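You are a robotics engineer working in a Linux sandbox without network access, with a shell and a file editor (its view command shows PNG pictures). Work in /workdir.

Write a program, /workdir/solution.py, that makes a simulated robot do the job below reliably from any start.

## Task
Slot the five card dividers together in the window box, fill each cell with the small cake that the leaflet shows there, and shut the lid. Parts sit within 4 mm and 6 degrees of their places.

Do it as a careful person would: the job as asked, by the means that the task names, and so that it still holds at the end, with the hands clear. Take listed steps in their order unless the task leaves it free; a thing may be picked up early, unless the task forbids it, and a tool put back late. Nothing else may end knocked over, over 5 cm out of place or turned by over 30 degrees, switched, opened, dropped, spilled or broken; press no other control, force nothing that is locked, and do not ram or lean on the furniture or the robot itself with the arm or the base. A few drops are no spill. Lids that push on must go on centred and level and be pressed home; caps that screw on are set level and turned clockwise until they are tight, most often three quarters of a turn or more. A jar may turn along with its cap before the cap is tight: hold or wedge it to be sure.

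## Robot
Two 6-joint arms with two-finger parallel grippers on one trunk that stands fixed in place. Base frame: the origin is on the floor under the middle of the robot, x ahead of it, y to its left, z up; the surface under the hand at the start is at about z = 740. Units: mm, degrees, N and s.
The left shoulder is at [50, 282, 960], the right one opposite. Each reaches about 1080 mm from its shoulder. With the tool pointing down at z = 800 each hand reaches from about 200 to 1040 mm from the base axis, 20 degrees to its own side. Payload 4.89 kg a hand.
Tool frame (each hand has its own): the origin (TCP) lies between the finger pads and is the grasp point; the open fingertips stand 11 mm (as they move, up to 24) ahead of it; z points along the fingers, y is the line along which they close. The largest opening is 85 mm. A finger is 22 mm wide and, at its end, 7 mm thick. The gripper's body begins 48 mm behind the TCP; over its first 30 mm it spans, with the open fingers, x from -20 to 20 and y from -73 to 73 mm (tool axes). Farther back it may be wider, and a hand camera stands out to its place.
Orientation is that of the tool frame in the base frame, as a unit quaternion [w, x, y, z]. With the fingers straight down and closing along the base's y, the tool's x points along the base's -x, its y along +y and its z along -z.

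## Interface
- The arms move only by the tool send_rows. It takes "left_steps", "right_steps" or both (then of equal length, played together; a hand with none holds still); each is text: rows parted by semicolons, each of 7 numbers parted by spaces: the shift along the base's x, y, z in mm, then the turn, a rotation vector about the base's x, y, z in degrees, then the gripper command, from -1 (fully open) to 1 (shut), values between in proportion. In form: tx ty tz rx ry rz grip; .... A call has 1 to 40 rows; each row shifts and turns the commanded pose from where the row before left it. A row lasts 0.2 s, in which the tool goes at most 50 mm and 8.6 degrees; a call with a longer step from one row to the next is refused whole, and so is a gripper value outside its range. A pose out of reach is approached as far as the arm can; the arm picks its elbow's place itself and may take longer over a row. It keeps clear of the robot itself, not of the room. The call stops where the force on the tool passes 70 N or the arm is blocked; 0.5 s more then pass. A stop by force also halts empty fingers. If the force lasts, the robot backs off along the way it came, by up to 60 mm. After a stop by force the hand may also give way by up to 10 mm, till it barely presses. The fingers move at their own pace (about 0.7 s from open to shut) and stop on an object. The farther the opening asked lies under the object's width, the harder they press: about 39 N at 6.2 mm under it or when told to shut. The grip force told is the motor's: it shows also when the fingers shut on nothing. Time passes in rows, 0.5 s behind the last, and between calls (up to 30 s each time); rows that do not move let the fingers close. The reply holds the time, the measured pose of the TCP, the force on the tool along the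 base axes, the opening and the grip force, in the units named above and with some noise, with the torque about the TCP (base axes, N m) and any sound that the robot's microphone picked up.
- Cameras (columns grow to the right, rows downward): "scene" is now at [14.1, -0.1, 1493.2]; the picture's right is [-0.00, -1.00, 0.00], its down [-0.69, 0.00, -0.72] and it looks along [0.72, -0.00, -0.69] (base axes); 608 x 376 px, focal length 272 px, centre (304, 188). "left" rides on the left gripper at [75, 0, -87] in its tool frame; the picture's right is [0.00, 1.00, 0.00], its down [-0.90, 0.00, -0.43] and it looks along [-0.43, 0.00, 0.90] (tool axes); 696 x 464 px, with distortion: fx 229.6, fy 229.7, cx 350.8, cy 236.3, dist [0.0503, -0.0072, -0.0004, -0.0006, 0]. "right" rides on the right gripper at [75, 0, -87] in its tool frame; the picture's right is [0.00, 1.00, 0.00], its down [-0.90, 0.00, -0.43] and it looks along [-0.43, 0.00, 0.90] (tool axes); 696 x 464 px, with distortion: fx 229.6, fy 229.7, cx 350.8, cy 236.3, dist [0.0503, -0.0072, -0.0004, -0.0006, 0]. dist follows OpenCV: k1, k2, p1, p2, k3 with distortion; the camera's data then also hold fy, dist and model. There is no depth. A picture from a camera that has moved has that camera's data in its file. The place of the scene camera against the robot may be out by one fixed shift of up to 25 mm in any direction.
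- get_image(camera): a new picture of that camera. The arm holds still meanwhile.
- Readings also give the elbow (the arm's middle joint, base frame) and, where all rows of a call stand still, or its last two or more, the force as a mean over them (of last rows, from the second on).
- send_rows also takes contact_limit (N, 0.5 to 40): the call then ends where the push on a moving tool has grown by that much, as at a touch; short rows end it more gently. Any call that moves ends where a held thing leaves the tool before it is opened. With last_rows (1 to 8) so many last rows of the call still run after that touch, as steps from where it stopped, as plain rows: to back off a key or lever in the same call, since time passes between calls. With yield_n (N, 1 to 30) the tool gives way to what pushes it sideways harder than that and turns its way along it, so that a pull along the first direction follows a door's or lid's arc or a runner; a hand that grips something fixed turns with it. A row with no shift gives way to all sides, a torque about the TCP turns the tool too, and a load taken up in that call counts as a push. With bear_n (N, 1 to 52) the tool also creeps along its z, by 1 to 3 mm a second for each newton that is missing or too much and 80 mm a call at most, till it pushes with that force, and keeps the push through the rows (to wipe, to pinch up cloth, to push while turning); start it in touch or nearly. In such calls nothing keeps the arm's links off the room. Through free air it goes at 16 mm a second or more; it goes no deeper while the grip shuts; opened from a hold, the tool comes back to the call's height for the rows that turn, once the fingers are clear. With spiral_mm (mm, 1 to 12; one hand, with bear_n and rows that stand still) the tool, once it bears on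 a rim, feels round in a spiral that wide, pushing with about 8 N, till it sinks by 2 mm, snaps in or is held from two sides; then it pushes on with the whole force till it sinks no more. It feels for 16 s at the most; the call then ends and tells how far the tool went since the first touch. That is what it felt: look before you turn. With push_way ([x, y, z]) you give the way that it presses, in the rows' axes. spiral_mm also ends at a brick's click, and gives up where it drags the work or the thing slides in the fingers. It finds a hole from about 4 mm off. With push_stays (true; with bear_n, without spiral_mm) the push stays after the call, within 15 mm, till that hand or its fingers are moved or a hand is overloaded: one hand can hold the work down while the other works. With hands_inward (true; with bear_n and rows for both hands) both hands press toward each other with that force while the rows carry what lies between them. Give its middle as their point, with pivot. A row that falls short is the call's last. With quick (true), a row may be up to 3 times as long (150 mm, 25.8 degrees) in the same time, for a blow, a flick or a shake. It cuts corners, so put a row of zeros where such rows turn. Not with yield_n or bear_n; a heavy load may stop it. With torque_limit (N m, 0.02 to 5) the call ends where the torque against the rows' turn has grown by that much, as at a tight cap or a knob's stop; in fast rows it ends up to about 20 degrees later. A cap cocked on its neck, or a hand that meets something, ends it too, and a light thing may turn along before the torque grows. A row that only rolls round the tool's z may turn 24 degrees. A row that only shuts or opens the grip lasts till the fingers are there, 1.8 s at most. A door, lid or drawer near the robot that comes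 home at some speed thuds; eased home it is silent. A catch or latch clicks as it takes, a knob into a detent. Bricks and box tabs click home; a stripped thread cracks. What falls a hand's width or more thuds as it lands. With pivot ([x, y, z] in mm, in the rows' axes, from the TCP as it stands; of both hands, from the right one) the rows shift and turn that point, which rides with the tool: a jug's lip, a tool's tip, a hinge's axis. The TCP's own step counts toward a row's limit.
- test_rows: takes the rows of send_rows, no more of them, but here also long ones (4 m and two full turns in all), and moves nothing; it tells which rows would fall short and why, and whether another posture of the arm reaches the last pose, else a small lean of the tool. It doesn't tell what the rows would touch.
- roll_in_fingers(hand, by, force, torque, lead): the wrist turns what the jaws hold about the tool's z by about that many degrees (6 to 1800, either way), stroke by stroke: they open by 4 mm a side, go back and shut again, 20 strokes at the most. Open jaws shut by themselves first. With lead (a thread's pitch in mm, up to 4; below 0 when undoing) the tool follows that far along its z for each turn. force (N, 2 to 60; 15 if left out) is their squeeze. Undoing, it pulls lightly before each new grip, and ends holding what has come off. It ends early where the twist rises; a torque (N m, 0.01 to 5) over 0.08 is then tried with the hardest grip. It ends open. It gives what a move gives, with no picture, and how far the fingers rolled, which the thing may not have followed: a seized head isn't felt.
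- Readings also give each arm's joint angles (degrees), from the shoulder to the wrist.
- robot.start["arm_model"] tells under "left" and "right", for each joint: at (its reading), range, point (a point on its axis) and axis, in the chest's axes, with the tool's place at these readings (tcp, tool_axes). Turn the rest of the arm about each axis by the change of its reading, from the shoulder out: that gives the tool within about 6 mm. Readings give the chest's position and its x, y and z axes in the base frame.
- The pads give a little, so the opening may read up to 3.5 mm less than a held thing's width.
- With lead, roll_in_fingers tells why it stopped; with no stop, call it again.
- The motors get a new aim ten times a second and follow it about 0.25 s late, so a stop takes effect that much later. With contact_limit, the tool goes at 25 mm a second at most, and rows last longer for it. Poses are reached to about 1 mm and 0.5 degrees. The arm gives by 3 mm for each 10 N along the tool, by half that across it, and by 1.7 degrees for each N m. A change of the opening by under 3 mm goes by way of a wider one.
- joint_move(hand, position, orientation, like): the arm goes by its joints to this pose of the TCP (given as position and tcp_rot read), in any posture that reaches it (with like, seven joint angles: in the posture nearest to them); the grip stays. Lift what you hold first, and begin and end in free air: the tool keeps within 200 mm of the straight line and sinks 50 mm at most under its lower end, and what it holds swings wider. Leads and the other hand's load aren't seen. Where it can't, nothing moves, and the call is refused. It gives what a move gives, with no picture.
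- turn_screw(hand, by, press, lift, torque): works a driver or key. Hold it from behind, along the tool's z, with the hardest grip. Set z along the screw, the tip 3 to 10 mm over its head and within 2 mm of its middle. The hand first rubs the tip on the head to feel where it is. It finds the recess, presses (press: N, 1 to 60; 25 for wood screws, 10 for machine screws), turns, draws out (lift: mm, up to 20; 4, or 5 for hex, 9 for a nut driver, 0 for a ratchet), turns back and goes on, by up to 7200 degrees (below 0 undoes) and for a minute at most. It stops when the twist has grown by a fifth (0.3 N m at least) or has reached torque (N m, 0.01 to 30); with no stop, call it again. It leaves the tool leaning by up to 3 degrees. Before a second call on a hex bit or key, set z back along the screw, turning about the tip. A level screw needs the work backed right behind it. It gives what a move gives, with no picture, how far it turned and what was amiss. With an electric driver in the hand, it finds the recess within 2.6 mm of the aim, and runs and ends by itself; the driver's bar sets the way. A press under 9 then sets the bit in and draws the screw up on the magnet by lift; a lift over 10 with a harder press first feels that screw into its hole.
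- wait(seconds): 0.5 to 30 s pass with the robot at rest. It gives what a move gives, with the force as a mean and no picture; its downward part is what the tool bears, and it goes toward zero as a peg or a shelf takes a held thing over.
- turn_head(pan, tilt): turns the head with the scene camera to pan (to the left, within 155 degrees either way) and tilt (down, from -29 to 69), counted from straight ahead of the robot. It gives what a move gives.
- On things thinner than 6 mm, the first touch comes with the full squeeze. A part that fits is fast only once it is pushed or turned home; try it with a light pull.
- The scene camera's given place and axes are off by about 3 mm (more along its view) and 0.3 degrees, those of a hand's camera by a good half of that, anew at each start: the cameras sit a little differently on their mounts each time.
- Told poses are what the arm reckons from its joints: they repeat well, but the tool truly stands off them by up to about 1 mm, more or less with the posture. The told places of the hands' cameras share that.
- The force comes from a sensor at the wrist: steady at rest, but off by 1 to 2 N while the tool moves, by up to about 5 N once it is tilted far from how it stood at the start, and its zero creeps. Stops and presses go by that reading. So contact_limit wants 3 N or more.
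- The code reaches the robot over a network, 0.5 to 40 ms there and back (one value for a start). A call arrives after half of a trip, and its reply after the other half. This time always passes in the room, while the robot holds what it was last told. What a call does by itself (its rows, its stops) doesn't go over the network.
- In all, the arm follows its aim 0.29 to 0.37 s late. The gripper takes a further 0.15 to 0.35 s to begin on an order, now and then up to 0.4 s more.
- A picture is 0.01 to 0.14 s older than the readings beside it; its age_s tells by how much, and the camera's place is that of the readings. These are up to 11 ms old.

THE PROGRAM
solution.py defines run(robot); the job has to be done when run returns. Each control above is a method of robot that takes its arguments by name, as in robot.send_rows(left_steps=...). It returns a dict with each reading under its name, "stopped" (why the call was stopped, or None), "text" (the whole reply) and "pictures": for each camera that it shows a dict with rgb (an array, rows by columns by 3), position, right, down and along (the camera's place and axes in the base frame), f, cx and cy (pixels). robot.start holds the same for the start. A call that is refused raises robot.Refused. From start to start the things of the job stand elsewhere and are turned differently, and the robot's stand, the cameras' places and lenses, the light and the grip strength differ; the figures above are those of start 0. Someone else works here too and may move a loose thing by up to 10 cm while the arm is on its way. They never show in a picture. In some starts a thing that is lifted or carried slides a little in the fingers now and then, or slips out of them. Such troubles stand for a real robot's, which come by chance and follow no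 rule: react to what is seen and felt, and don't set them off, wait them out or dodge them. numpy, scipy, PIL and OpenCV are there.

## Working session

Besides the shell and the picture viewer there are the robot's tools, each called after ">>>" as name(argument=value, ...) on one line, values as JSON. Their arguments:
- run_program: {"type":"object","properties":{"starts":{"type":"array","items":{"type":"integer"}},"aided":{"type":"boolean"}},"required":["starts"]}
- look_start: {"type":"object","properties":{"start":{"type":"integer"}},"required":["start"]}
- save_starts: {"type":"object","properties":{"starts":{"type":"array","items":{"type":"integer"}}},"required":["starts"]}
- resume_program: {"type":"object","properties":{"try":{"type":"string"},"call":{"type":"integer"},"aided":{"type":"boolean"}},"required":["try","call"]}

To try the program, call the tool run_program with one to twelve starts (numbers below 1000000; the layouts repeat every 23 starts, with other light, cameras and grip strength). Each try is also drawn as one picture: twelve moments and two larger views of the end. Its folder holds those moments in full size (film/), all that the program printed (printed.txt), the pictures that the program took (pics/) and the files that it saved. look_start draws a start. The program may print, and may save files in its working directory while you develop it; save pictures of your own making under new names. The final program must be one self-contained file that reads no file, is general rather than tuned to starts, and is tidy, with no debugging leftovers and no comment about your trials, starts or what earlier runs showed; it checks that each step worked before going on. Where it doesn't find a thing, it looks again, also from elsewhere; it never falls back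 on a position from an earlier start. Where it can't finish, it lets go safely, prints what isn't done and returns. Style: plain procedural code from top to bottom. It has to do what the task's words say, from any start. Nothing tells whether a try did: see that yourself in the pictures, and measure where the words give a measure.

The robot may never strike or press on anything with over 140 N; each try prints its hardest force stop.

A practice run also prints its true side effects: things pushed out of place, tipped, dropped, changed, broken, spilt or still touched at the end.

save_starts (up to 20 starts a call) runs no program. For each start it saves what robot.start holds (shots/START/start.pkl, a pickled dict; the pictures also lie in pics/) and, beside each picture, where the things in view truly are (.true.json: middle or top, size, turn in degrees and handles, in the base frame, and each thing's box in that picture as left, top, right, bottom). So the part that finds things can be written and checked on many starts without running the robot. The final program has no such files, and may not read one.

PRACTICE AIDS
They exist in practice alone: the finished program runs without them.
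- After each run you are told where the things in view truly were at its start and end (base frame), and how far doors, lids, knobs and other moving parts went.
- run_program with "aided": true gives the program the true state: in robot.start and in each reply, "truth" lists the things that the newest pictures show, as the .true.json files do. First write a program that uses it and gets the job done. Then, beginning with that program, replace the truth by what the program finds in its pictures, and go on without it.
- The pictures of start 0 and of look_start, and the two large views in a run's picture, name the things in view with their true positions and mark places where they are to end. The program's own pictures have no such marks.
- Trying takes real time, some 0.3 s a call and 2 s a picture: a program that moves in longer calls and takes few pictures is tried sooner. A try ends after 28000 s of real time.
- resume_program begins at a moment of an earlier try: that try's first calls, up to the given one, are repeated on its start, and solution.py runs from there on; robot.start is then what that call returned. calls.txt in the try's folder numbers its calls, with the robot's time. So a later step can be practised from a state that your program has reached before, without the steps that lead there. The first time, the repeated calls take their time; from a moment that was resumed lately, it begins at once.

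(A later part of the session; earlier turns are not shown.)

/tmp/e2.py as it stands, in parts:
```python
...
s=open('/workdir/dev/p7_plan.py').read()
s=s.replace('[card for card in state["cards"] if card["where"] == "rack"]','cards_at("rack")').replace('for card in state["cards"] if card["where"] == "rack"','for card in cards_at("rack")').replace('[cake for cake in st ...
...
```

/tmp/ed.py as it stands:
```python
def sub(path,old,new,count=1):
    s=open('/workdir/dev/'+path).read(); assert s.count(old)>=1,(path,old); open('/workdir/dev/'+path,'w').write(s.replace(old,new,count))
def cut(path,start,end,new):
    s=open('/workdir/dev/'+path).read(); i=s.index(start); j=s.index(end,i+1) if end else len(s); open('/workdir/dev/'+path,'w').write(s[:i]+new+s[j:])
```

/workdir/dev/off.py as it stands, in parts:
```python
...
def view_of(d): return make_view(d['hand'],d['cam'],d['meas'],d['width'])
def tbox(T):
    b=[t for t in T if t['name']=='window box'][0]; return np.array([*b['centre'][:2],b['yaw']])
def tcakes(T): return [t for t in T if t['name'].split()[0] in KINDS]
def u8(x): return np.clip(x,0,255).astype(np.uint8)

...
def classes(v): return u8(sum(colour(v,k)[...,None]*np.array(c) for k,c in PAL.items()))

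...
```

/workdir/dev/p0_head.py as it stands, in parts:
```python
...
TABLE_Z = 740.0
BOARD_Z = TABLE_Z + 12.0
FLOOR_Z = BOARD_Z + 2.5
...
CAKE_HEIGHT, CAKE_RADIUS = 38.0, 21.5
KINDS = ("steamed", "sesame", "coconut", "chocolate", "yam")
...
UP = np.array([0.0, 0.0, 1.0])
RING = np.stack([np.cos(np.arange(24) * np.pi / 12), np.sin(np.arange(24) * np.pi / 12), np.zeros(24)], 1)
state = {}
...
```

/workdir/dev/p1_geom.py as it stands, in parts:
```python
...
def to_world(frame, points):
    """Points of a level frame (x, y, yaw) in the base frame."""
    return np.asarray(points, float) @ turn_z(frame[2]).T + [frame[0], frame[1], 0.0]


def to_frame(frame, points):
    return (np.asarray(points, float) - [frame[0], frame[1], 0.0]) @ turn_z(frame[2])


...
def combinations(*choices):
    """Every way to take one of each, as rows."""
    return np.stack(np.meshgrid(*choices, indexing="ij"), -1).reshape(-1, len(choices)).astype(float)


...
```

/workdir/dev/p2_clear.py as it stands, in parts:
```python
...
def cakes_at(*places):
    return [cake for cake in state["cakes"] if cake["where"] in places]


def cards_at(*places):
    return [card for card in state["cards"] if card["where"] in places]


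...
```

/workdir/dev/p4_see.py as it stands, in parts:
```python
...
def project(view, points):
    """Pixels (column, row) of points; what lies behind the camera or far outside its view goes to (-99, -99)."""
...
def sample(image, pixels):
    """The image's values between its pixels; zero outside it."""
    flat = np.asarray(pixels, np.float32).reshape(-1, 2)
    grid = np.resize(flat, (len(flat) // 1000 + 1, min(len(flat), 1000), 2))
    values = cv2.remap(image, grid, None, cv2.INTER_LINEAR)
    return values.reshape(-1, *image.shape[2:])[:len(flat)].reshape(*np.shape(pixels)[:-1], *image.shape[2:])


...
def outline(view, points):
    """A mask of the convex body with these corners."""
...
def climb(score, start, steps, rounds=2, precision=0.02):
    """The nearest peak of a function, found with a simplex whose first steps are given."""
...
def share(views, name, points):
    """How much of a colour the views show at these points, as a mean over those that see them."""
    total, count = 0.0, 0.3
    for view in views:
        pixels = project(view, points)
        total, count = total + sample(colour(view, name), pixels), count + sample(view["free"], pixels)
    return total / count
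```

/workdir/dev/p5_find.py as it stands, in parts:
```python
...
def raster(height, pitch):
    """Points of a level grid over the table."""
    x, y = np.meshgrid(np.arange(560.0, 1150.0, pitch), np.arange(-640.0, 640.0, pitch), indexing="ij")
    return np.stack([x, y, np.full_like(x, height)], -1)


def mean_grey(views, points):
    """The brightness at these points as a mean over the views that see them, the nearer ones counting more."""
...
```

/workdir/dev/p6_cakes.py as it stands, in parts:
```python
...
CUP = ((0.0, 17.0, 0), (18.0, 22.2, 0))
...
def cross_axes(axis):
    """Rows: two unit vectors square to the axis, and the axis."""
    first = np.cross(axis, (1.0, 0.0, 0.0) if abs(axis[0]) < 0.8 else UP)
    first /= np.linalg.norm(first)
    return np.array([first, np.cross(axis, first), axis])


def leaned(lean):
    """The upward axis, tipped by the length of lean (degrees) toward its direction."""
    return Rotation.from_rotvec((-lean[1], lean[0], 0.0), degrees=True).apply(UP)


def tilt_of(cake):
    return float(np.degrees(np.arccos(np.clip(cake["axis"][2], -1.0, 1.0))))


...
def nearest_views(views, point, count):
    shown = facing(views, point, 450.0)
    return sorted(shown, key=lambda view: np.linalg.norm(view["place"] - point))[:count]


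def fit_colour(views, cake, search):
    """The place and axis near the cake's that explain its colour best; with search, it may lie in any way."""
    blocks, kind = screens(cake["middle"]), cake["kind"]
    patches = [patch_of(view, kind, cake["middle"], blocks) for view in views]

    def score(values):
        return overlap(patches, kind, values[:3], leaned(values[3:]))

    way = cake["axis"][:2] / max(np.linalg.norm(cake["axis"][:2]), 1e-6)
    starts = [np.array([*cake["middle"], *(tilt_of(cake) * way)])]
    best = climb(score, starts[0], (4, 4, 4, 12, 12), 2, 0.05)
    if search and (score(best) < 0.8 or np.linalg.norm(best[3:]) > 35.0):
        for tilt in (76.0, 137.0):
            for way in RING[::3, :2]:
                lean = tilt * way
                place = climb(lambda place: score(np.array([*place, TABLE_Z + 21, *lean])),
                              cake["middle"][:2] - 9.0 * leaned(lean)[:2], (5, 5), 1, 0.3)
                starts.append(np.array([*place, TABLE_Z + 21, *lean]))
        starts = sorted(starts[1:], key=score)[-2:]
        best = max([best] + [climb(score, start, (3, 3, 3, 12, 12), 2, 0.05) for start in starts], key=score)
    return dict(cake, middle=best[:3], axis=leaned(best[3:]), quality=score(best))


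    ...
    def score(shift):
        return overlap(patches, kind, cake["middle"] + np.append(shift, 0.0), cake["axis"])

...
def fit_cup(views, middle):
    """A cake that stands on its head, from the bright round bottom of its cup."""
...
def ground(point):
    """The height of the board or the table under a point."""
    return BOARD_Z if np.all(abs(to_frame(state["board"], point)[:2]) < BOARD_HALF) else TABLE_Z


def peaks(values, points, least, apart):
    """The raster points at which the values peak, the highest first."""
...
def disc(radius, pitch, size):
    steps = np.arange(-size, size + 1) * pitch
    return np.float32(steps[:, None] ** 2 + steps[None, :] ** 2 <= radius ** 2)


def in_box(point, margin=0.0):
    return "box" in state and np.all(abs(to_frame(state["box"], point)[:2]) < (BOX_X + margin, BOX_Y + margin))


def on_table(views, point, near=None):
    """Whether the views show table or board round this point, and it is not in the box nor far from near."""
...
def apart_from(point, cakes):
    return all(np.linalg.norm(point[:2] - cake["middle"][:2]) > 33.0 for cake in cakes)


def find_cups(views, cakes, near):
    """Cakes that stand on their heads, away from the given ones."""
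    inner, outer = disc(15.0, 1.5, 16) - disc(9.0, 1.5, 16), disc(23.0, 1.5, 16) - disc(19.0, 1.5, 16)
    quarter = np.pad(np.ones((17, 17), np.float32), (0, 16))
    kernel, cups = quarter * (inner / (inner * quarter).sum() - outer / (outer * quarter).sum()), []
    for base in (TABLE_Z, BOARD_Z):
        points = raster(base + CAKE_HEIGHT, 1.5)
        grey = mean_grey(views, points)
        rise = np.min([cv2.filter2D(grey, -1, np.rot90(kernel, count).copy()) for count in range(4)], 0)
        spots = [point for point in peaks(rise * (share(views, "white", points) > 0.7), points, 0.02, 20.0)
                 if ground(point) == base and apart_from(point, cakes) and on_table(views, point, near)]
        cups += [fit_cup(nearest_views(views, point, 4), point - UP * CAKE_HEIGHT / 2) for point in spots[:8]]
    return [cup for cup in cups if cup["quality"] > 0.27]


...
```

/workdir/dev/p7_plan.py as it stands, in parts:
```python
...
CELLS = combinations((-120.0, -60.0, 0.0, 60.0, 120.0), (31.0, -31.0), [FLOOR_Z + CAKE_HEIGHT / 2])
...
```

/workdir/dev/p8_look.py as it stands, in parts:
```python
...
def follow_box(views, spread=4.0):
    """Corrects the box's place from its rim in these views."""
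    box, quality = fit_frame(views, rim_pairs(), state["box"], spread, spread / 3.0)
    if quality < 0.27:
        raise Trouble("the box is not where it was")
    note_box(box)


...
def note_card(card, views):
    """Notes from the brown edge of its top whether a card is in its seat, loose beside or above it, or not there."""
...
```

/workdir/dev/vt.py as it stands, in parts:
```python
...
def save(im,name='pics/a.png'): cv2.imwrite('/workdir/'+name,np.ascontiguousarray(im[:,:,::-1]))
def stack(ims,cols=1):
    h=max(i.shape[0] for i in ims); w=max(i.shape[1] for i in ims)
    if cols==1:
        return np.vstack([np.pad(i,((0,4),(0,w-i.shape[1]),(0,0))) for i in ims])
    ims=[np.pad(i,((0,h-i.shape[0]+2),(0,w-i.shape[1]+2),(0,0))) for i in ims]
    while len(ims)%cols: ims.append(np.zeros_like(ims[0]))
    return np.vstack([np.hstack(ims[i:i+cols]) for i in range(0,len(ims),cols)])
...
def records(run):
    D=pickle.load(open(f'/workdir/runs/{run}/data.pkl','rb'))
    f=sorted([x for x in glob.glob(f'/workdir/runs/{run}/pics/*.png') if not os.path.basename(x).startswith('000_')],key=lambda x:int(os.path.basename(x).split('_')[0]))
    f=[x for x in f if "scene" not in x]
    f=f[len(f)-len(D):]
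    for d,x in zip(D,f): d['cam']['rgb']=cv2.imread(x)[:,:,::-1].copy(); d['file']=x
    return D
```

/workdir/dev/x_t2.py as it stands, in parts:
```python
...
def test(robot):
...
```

View /workdir/pics/a.png

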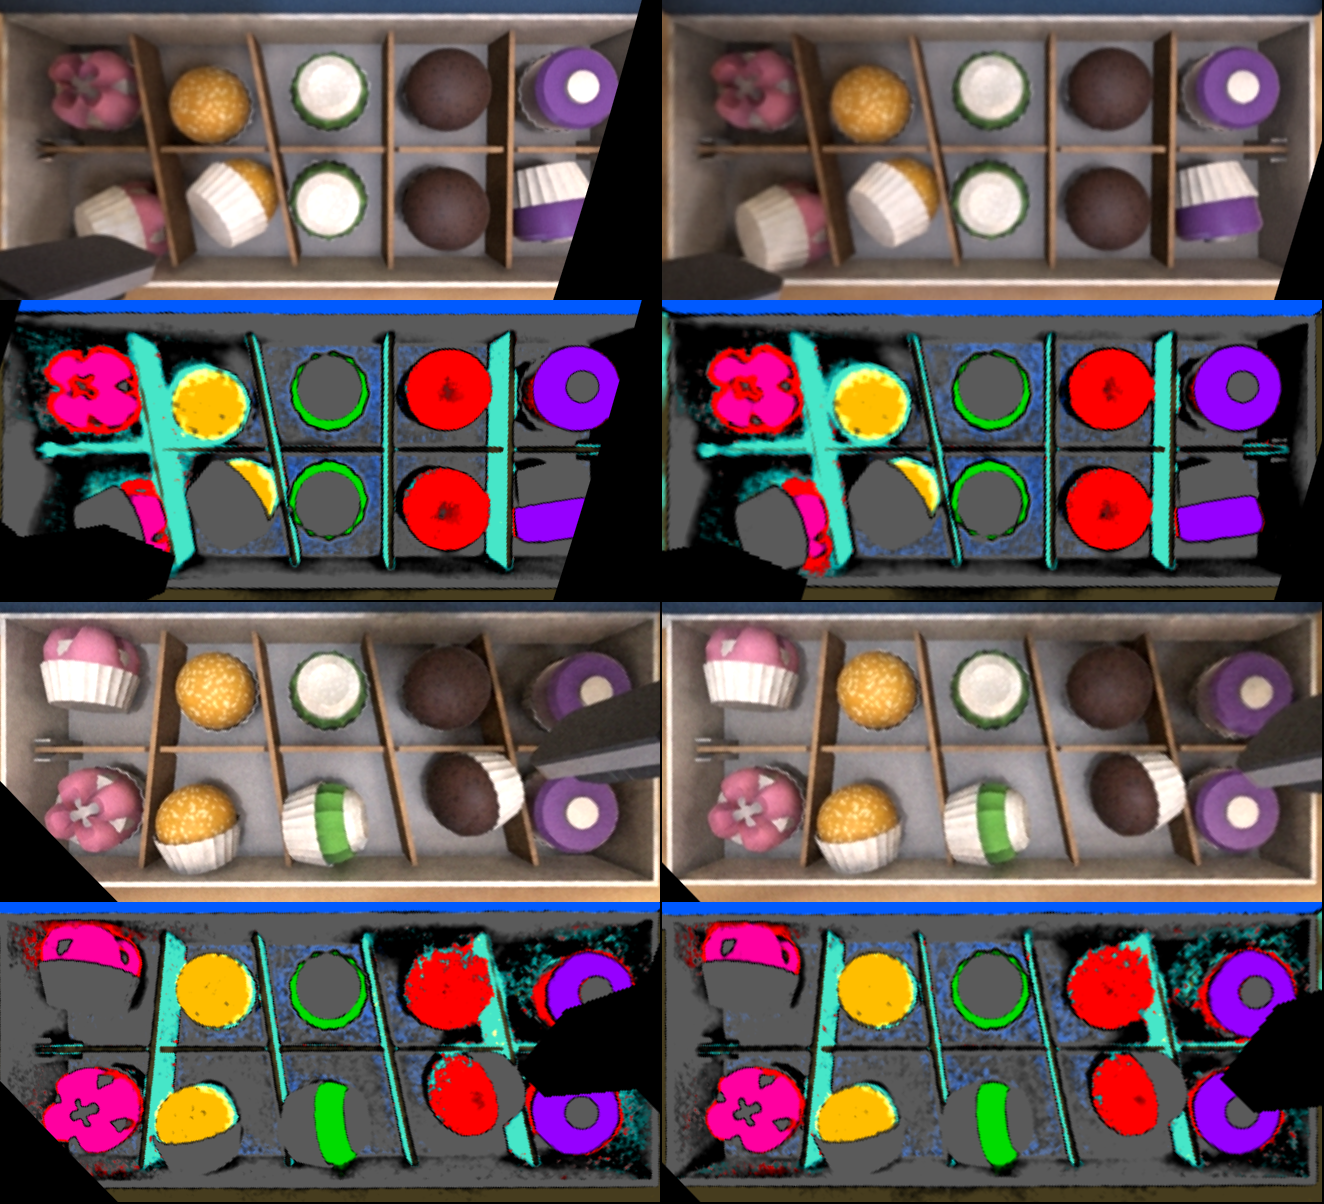

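```bash
cd /workdir; python3 - <<'E'
import sys; sys.path.insert(0,'/tmp')
from ed import *
sub('p6_cakes.py','''        for tilt in (76.0, 137.0):
            for way in RING[::3, :2]:
                lean = tilt * way
                place = climb(lambda place: score(np.array([*place, TABLE_Z + 21, *lean])),
                              cake["middle"][:2] - 9.0 * leaned(lean)[:2], (5, 5), 1, 0.3)
                starts.append(np.array([*place, TABLE_Z + 21, *lean]))
''','''        height = cake["middle"][2] + 2.0 if in_box(cake["middle"], 8.0) else TABLE_Z + 21.0
        for tilt in (76.0, 137.0):
            for way in RING[::3, :2]:
                lean = tilt * way
                place = climb(lambda place: score(np.array([*place, height, *lean])),
                              cake["middle"][:2] - 9.0 * leaned(lean)[:2], (5, 5), 1, 0.3)
                starts.append(np.array([*place, height, *lean]))
''')
cut('p6_cakes.py','def find_cups',None,'''def find_cups(views, cakes, wanted):
    """Cakes that stand on their heads, away from the given ones, at points that pass the test."""
    inner, outer = disc(15.0, 1.5, 16) - disc(9.0, 1.5, 16), disc(23.0, 1.5, 16) - disc(19.0, 1.5, 16)
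    quarter = np.pad(np.ones((17, 17), np.float32), (0, 16))
    kernel, cups = quarter * (inner / (inner * quarter).sum() - outer / (outer * quarter).sum()), []
    for base in (TABLE_Z, BOARD_Z):
        points = raster(base + CAKE_HEIGHT, 1.5)
        grey = mean_grey(views, points)
        rise = np.min([cv2.filter2D(grey, -1, np.rot90(kernel, count).copy()) for count in range(4)], 0)
        spots = [point for point in peaks(rise * (share(views, "white", points) > 0.7), points, 0.02, 20.0)
                 if ground(point) == base and apart_from(point, cakes) and wanted(point)]
        cups += [fit_cup(nearest_views(views, point, 4), point - UP * CAKE_HEIGHT / 2) for point in spots[:8]]
    return [cup for cup in cups if cup["quality"] > 0.27]


def colour_spots(views, kind, height):
    """The points at that height round which the views show the most of a cake's colour, the best first."""
    points, kernel = raster(height, 3.0), disc(18.0, 3.0, 6)
    cover = cv2.filter2D(share(views, kind, points), -1, kernel / kernel.sum())
    return peaks(cover - ndimage.grey_opening(cover, 21), points, 0.07, 36.0)


def fit_spot(views, kind, point, foot):
    """The cake that lies in any way under a spot of its colour, with its foot at about that height."""
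    guess = {"kind": kind, "middle": np.append(point[:2], foot + CAKE_HEIGHT / 2), "axis": UP, "where": "table"}
    return fit_colour(nearest_views(views, guess["middle"], 4), guess, True)


def distinct(fits):
    """The best of the fits at each place."""
    cakes = []
    for cake in sorted(fits, key=lambda cake: -cake["quality"]):
        if apart_from(cake["middle"], cakes):
            cakes.append(cake)
    return cakes


def find_cakes(views, near=None):
    """The cakes that these views show outside the box: all of them, or those near a point."""
    def wanted(point):
        return on_table(views, point, near)

    fits = [fit_spot(views, kind, point, ground(point)) for kind in KINDS
            for point in list(filter(wanted, colour_spots(views, kind, TABLE_Z + 32.0)))[:4]]
    fits = [cake for cake in fits if cake["quality"] > 0.52 and tilt_of(cake) < 158.0
            and TABLE_Z + 10 < cake["middle"][2] < BOARD_Z + 30 and on_table(views, cake["middle"])]
    return distinct(fits + find_cups(views, fits, wanted))


def find_strays(views):
    """The cakes that these views show in the box or on top of it, but for those that are known to be in cells."""
    fits = []
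    for kind in KINDS:
        known = [cake for cake in cakes_at("cell") if cake["kind"] == kind]
        for foot in (FLOOR_Z, FLOOR_Z + 34.0) if len(known) < 2 else ():
            spots = [point for point in colour_spots(views, kind, foot + 32.0)
                     if in_box(point, 8.0) and apart_from(point, known)]
            fits += [fit for point in spots[:3] if apart_from((fit := fit_spot(views, kind, point, foot))["middle"], known)]
    fits = [cake for cake in fits if cake["quality"] > 0.45 and tilt_of(cake) < 165.0 and cake["middle"][2] > FLOOR_Z + 8]
    return distinct(fits + find_cups(views, fits + cakes_at("cell"), in_box))
''')
E
cat > dev/e_strays.py <<'E'
exec(open('/workdir/dev/off.py').read())
import os
runs=sys.argv[1:] or [r for r in sorted(os.listdir('/workdir/runs')) if r[:3] in ('031','032')]
for run in runs:
    D=[d for d in vt.records(run) if 'box_views' in d['tag']]
    for k in sorted({len(D)//6-1}):
        S=D[6*k:6*k+6]; state.clear(); state.update(pickle.loads(S[0]['state']))
        V=[view_of(d) for d in S]; T={(t['name'],tuple(t['centre'])):t for d in S for t in d['truth']}.values()
        follow_box(V[:3])
        for c in cards_at('box'): note_card(c,V[:3])
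        TC=[t for t in tcakes(T) if in_box(np.array(t['centre']))]
        tb=tbox(T); sk=[(t['yaw']-state['box'][2])%180-90 for t in sorted([t for t in T if t['name']=='short divider'],key=lambda t:to_frame(state['box'],t['centre'])[0])]
        print(run[4:],'cards',[c['where'][0] for c in state['cards']],'skew err',np.array([c['off'][2] for c in state['cards'][1:]])-sk)
        t0=time.time(); F=find_strays(V[:3]+V[4:]); out=[]; got=set()
        for c in F+cakes_at('cell'):
            t=min(TC,key=lambda t:np.linalg.norm(c['middle']-t['centre'])); e=c['middle']-t['centre']; got.add(id(t))
            if c['where']!='cell': out.append('%s%s %d>%d e%.1f,%.1f q%.2f;'%('' if t['name'].split()[0]==c['kind'] else '!!'+str(c['kind']),t['name'][:3],t['tilt'],tilt_of(c),np.linalg.norm(e[:2]),e[2],c['quality']))
        print('   %.0fs'%(time.time()-t0),*out,'MISSED',[(t['name'],t['tilt']) for t in TC if id(t) not in got])
E
python3 dev/e_strays.py
```

```text
start141 cards ['b', 'b', 'b', 'b', 'b'] skew err [ 0.32 -0.17  0.45  1.03]
   5s cho 76>79 e0.8,0.4 q0.85; cho 76>77 e0.9,0.3 q0.83; yam 0>5 e1.5,1.0 q0.81; coc 0>2 e0.3,-0.7 q0.75; ste 91>83 e2.7,0.1 q0.64; MISSED []
start142 cards ['b', 'b', 'b', 'b', 'b'] skew err [-0.1   2.4   0.42  0.22]
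   2s coc 0>0 e0.2,0.5 q0.69; cho 136>133 e1.5,0.2 q0.65; MISSED []
start147 cards ['b', 'b', 'b', 'b', 'b'] skew err [-0.48  0.01 -0.21  0.13]
   4s coc 76>74 e0.9,-0.8 q0.87; cho 76>79 e0.7,0.9 q0.86; cho 93>94 e1.0,-0.1 q0.83; yam 136>135 e0.3,-0.3 q0.82; coc 0>2 e0.5,-0.3 q0.74; MISSED []
start149 cards ['b', 'b', 'b', 'b', 'b'] skew err [ 0.01 -1.07 -0.14 -0.09]
   2s MISSED []
start151 cards ['b', 'b', 'b', 'b', 'b'] skew err [-0.79  0.25  0.52 -0.05]
   4s cho 76>77 e0.8,0.1 q0.85; yam 0>3 e0.7,1.9 q0.83; ste 76>71 e1.8,0.1 q0.81; coc 0>0 e0.9,-1.0 q0.72; !!Noneses 136>180 e1.3,-5.0 q0.34; MISSED []
start157 cards ['b', 'b', 'b', 'b', 'b'] skew err [-1.77  0.03 -1.53 -0.31]
   3s cho 0>7 e0.8,1.3 q0.89; yam 0>4 e0.9,1.3 q0.86; ste 76>70 e1.4,0.0 q0.82; ses 95>99 e0.5,-1.0 q0.81; cho 136>136 e0.3,-0.1 q0.55; MISSED []
start159 cards ['b', 'b', 'b', 'b', 'b'] skew err [-1.55 -0.14  1.23  0.05]
   5s ses 76>79 e1.0,1.5 q0.86; yam 76>77 e0.5,2.6 q0.85; coc 76>74 e0.8,0.8 q0.83; ste 0>2 e0.8,2.3 q0.69; !!Nonecho 136>180 e12.1,-5.0 q0.29; MISSED []
start160 cards ['b', 'b', 'b', 'b', 'b'] skew err [-0.31  0.46 -0.96 -1.02]
   5s ses 78>78 e0.8,1.0 q0.83; coc 78>77 e1.3,0.5 q0.83; yam 76>84 e2.5,1.7 q0.82; ste 0>5 e0.3,1.0 q0.73; cho 76>79 e1.5,1.7 q0.71; MISSED []
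start163 cards ['b', 'b', 'b', 'b', 'b'] skew err [0.2  0.25 0.36 0.64]
   4s ses 77>78 e1.4,1.4 q0.89; coc 76>76 e0.4,-0.2 q0.85; yam 0>3 e1.1,1.5 q0.83; ste 95>92 e1.1,1.2 q0.75; cho 76>76 e0.9,-1.3 q0.74; MISSED []
start164 cards ['b', 'b', 'b', 'b', 'b'] skew err [-0.31 -0.13 -0.13  0.06]
   3s yam 76>79 e0.8,1.9 q0.88; ses 0>27 e2.2,1.9 q0.84; coc 0>1 e0.5,0.2 q0.69; ste 136>136 e2.2,0.4 q0.61; ses 126>118 e2.3,0.7 q0.47; MISSED []
```

```bash
cd /workdir; sed -i 's/if cake\["quality"\] > 0.45 and tilt_of(cake) < 165.0/if cake["quality"] > 0.2 and tilt_of(cake) < 165.0/' dev/p6_cakes.py; sed -i 's/for k in sorted({len(D)\/\/6-1}):/for k in range(len(D)\/\/6):/; s/^        print(run\[4:\],.cards.*$/        pass/' dev/e_strays.py; python3 - <<'E'
import sys; sys.path.insert(0,'/tmp')
from ed import *
sub('e_strays.py',"if c['where']!='cell': out.append(","if c['where']!='cell' and (t['name'].split()[0]!=c['kind'] or c['quality']<0.6 or np.linalg.norm(e)>3.5 or abs(t['tilt']-tilt_of(c))>12): out.append(")
sub('e_strays.py',"print('   %.0fs'%(time.time()-t0),*out,'MISSED',[(t['name'],t['tilt']) for t in TC if id(t) not in got])","M=[(t['name'],t['tilt']) for t in TC if id(t) not in got]\n        if out or M: print(run[9:],k,*out,'MISSED %s'%M if M else '')")
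E
python3 dev/e_strays.py 031_start141 031_start142 032_start147 032_start149 032_start151 > /tmp/o1 & python3 dev/e_strays.py 032_start157 032_start159 032_start160 032_start163 032_start164 >/tmp/o2; wait; cat /tmp/o1 /tmp/o2
```

```text
142 0 !!chocolateste 0>163 e2.0,5.8 q0.22; 
142 1 !!Nonecho 150>180 e6.3,-6.0 q0.35; !!chocolateste 0>162 e1.5,3.8 q0.25; 
142 2 !!chocolateste 0>162 e1.5,4.6 q0.24; 
147 0 !!coconutyam 0>152 e129.1,28.9 q0.52; !!chocolateste 0>144 e2.3,6.4 q0.21; 
147 1 !!coconutyam 0>153 e127.1,32.8 q0.50; !!chocolateste 0>145 e2.3,7.2 q0.22; 
147 2 !!coconutyam 0>154 e125.6,35.4 q0.48; !!chocolateste 0>145 e2.1,7.2 q0.21; !!chocolateste 0>146 e2.1,3.0 q0.20; 
147 3 !!coconutyam 136>154 e79.9,32.2 q0.49; !!chocolateste 0>143 e2.4,7.1 q0.22; 
147 4 !!coconutyam 136>153 e79.6,30.1 q0.50; !!chocolateste 0>145 e2.2,2.7 q0.20; 
147 5 !!chocolateste 0>148 e3.0,8.4 q0.23; 
151 0 !!chocolateste 0>148 e1.4,6.9 q0.20; 
151 1 !!chocolateste 0>149 e1.1,7.0 q0.22; 
151 2 !!chocolateste 0>145 e1.5,6.1 q0.20; 
151 4 !!Noneses 136>180 e1.0,-5.0 q0.34; !!chocolateste 0>145 e1.4,5.7 q0.21; 
151 5 !!Noneses 136>180 e1.3,-5.0 q0.34; !!chocolateste 76>131 e42.4,6.5 q0.25; 
157 0 !!chocolateste 0>155 e1.2,6.5 q0.23; 
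157 1 !!chocolateste 0>146 e1.1,5.6 q0.23; 
157 2 !!chocolateste 0>145 e1.0,5.2 q0.23; 
157 3 !!chocolateste 0>142 e1.2,5.5 q0.24; 
157 4 cho 136>136 e0.5,-0.1 q0.46; 
157 5 cho 136>136 e0.3,-0.1 q0.55; 
159 0 !!chocolateste 0>147 e1.6,5.8 q0.27; 
159 1 !!Nonecho 137>180 e12.8,-5.0 q0.32; !!chocolateste 0>148 e1.4,4.6 q0.28; 
159 2 !!Nonecho 137>180 e13.0,-5.0 q0.30; 
159 3 !!Nonecho 136>180 e13.1,-5.0 q0.37; 
159 4 !!Nonecho 136>180 e2.7,-5.0 q0.36; !!chocolateste 0>147 e1.0,4.7 q0.25; 
159 5 !!Nonecho 136>180 e12.1,-5.0 q0.29; !!chocolateste 0>145 e1.8,5.3 q0.22; 
160 0 !!chocolateste 0>157 e1.8,6.5 q0.22; 
163 0 !!chocolateste 0>155 e1.3,6.0 q0.28; 
163 1 !!chocolateste 0>154 e1.9,4.5 q0.27; 
163 2 !!chocolateste 0>154 e1.2,5.6 q0.27; 
163 4 !!chocolateste 95>104 e41.4,-10.5 q0.24; !!chocolateste 0>152 e2.8,2.8 q0.24; 
164 3 ses 0>19 e0.8,1.5 q0.83; ses 127>120 e2.2,0.2 q0.48; 
164 4 ses 127>119 e3.1,1.1 q0.45; 
164 5 ses 0>27 e2.2,1.9 q0.84; ses 126>118 e2.3,0.7 q0.47; 
```

```bash
cd /workdir; cat > /tmp/v.py <<'E'
import sys; sys.path.insert(0,'/workdir/dev')
from off import *
rows=[]
for run in ('032_start159','032_start151','032_start164'):
    D=[d for d in vt.records(run) if 'box_views' in d['tag']][-6:]
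    state.clear(); state.update(pickle.loads(D[0]['state']))
    V=[view_of(d) for d in D]
    t=[t for d in D for t in tcakes(d['truth']) if t['tilt']>120 and not t['name'].startswith('ste')][0]; m=np.array(t['centre'])
    a,b=[],[]
    for v in V:
        axes=cross_axes((m-v['place'])/np.linalg.norm(m-v['place'])); s=(np.arange(200)-100)*0.45
        px=project(v,m+s[None,:,None]*axes[0]+s[:,None,None]*axes[1])
        a.append(u8(sample(v['rgb'],px)*1.3)); b.append(sample(classes(v),px))
    rows+=[np.hstack(a),np.hstack(b)]
save(stack(rows))
E
python3 /tmp/v.py
```

```text
(no output)
```

View /workdir/pics/a.png

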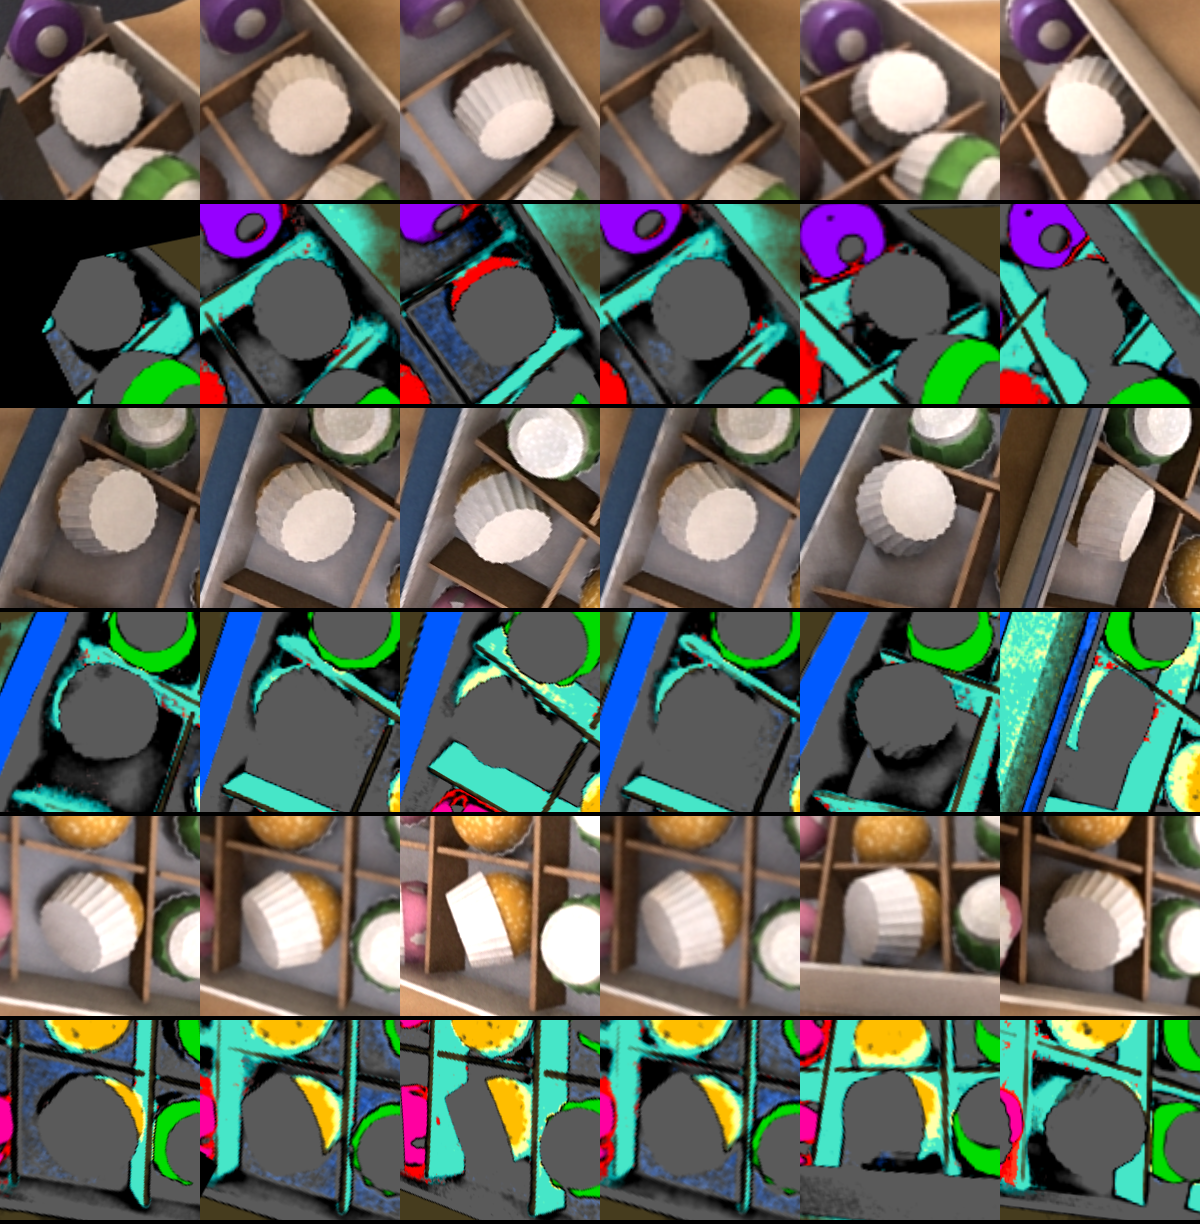

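```bash
cd /workdir; python3 - <<'E'
import sys; sys.path.insert(0,'/tmp')
from ed import *
sub('p6_cakes.py','''def find_cups(views, cakes, wanted):
    """Cakes that stand on their heads, away from the given ones, at points that pass the test."""''','''def find_cups(views, cakes, near):
    """Cakes that stand on their heads, away from the given ones."""''')
sub('p6_cakes.py','apart_from(point, cakes) and wanted(point)]','apart_from(point, cakes) and on_table(views, point, near)]')
cut('p6_cakes.py','def find_cakes',None,'''def find_cakes(views, near=None):
    """The cakes that these views show outside the box: all of them, or those near a point."""
    fits = []
    for kind in KINDS:
        spots = [point for point in colour_spots(views, kind, TABLE_Z + 32.0) if on_table(views, point, near)]
        fits += [fit_spot(views, kind, point, ground(point)) for point in spots[:4]]
    fits = [cake for cake in fits if cake["quality"] > 0.52 and tilt_of(cake) < 158.0
            and TABLE_Z + 10 < cake["middle"][2] < BOARD_Z + 30 and on_table(views, cake["middle"])]
    return distinct(fits + find_cups(views, fits, near))


def fit_upturned(views, place):
    """A cake that lies in the box near this place with its cup up, from the cup's bright outline."""
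    def scores(shifts, lean):
        axis, total = leaned(lean), 0.0
        cup = np.vstack([(height - CAKE_HEIGHT / 2) * axis + radius * RING @ cross_axes(axis) for height, radius, _ in CUP])
        for view in views:
            pixels = project(view, place + np.pad(shifts, ((0, 0), (0, 1)))[:, None] + cup)
            rim = np.take_along_axis(pixels, (pixels @ RING[:, :2].T).argmax(1)[..., None], 1)
            step = sample(view["grey"], rim - 2.0 * RING[:, :2]) - sample(view["grey"], rim + 2.0 * RING[:, :2])
            total = total + (step / (abs(step) + 0.1) * sample(view["free"], rim)).mean(1)
        return total / len(views)

    shifts, leans = combinations(*[np.arange(-16.0, 17.0, 2.0)] * 2), [*(137.0 * RING[::2, :2]), (180.0, 0.0)]
    table = np.array([scores(shifts, lean) for lean in leans])
    row, column = np.unravel_index(table.argmax(), table.shape)
    shift = climb(lambda shift: scores(shift[None], leans[row])[0], shifts[column], (1, 1), 1, 0.05)
    return {"kind": None, "middle": place + np.append(shift, 0.0), "axis": leaned(leans[row]), "quality": table.max()}


def find_strays(views):
    """The cakes that these views show in the box or on top of it, beyond those that are known."""
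    known, found = cakes_at("table", "cell"), []
    for kind in KINDS:
        same, fits = [cake for cake in known if cake["kind"] == kind], []
        for foot in (FLOOR_Z, FLOOR_Z + 34.0) if len(same) < 2 else ():
            spots = [point for point in colour_spots(views, kind, foot + 32.0) if in_box(point, 8.0)]
            fits += [fit_spot(views, kind, point, foot) for point in spots[:4] if apart_from(point, same)]
        found += distinct(fit for fit in fits if fit["quality"] > 0.4 and in_box(fit["middle"], 8.0)
                          and all(np.linalg.norm(fit["middle"] - cake["middle"]) > 28.0 for cake in known))[:2 - len(same)]
    if len(known + found) < len(CELLS):
        places = [place for place in to_world(state["box"], CELLS) + 2.0 * UP if apart_from(place, known + found)]
        fits = [fit_upturned(nearest_views(views, place, 4), place) for place in places]
        found += distinct(fit for fit in fits if fit["quality"] > 0.1 and apart_from(fit["middle"], known + found))
    return [dict(cake, where="astray") for cake in found[:len(CELLS) - len(known)]]
''')
sub('e_strays.py',"t0=time.time();","""for c in cakes_at('dropped'): state['cakes'].remove(c) if False else None
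        t0=time.time();""")
E
python3 dev/e_strays.py 031_start141 031_start142 032_start147 032_start149 032_start151 > /tmp/o1 & python3 dev/e_strays.py 032_start157 032_start159 032_start160 032_start163 032_start164 >/tmp/o2; wait; cat /tmp/o1 /tmp/o2
```

```text
142 1 !!Nonecho 150>137 e2.0,-1.5 q0.70; 
149 0 !!Nonecoc 0>137 e52.9,1.5 q0.35; 
151 4 !!Noneses 136>137 e4.4,-0.5 q0.61; 
151 5 !!Noneses 136>137 e4.4,-0.5 q0.59; 
157 4 cho 136>136 e0.5,-0.1 q0.46; 
157 5 cho 136>136 e0.3,-0.1 q0.55; 
159 1 !!Nonecho 137>137 e5.2,-0.5 q0.58; 
159 2 !!Nonecho 137>137 e5.1,-0.5 q0.58; 
159 3 !!Nonecho 136>137 e6.7,-0.5 q0.65; 
159 4 !!Nonecho 136>137 e1.5,-0.5 q0.59; 
159 5 !!Nonecho 136>137 e6.2,-0.5 q0.61; 
164 3 ses 0>19 e0.8,1.5 q0.83; ses 127>120 e2.2,0.2 q0.48; 
164 4 ses 127>119 e3.1,1.1 q0.45; 
164 5 ses 0>27 e2.2,1.9 q0.84; ses 126>118 e2.3,0.7 q0.47; 
```

```bash
cd /workdir; python3 - <<'E'
import sys; sys.path.insert(0,'/tmp')
from ed import *
sub('p6_cakes.py','fit["quality"] > 0.1 and apart','fit["quality"] > 0.47 and apart')
sub('p6_cakes.py','''            pixels = project(view, place + np.pad(shifts, ((0, 0), (0, 1)))[:, None] + cup)
            rim = np.take_along_axis(pixels, (pixels @ RING[:, :2].T).argmax(1)[..., None], 1)
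            step = sample(view["grey"], rim - 2.0 * RING[:, :2]) - sample(view["grey"], rim + 2.0 * RING[:, :2])
            total = total + (step / (abs(step) + 0.1) * sample(view["free"], rim)).mean(1)
        return total / len(views)
''','''            pixels = project(view, place + np.pad(shifts, ((0, 0), (0, 1)))[:, None] + cup)
            for part, weight in ((pixels, 0.6), (pixels[:, :len(RING)], 0.4)):
                rim = np.take_along_axis(part, (part @ RING[:, :2].T).argmax(1)[..., None], 1)
                step = sample(view["grey"], rim - 2.0 * RING[:, :2]) - sample(view["grey"], rim + 2.0 * RING[:, :2])
                total = total + weight * (step / (abs(step) + 0.1) * sample(view["free"], rim)).mean(1)
        return total / len(views)
''')
sub('p6_cakes.py','''    shift = climb(lambda shift: scores(shift[None], leans[row])[0], shifts[column], (1, 1), 1, 0.05)
    return {"kind": None, "middle": place + np.append(shift, 0.0), "axis": leaned(leans[row]), "quality": table.max()}''','''    best = climb(lambda values: scores(values[None, :2], values[2:])[0], [*shifts[column], *leans[row]], (1, 1, 8, 8))
    return {"kind": None, "middle": place + np.append(best[:2], 0.0), "axis": leaned(best[2:]),
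            "quality": scores(best[None, :2], best[2:])[0]}''')
sub('p6_cakes.py','fit["quality"] > 0.47 and apart','fit["quality"] > 0.1 and apart')
E
python3 dev/e_strays.py 031_start142 032_start149 032_start151 > /tmp/o1 & python3 dev/e_strays.py  032_start159  >/tmp/o2; wait; cat /tmp/o1 /tmp/o2
```

```text
142 1 !!Nonecho 150>147 e1.1,-1.5 q0.73; 
149 0 !!Nonecoc 0>138 e53.0,1.5 q0.31; 
151 4 !!Noneses 136>139 e0.9,-0.5 q0.74; 
151 5 !!Noneses 136>136 e0.5,-0.5 q0.76; 
159 1 !!Nonecho 137>135 e0.4,-0.5 q0.64; 
159 2 !!Nonecho 137>136 e0.5,-0.5 q0.63; 
159 3 !!Nonecho 136>134 e1.3,-0.5 q0.69; 
159 4 !!Nonecho 136>135 e1.4,-0.5 q0.66; 
159 5 !!Nonecho 136>135 e1.3,-0.5 q0.65; 
```

```bash
cd /workdir; wc -l dev/p*.py dev/x_*.py; ls
```

```text
    33 dev/p0_head.py
   120 dev/p1_geom.py
   148 dev/p2_clear.py
   194 dev/p3_move.py
   159 dev/p4_see.py
   168 dev/p5_find.py
   257 dev/p6_cakes.py
   327 dev/p7_plan.py
   199 dev/p8_look.py
   441 dev/p9_act.py
    41 dev/x_collect.py
    16 dev/x_geom.py
    26 dev/x_grip.py
    96 dev/x_log.py
    15 dev/x_res.py
    20 dev/x_t1.py
    29 dev/x_t2.py
    30 dev/x_t3.py
  2319 total
dev
pics
runs
shots
solution.py
start0
```

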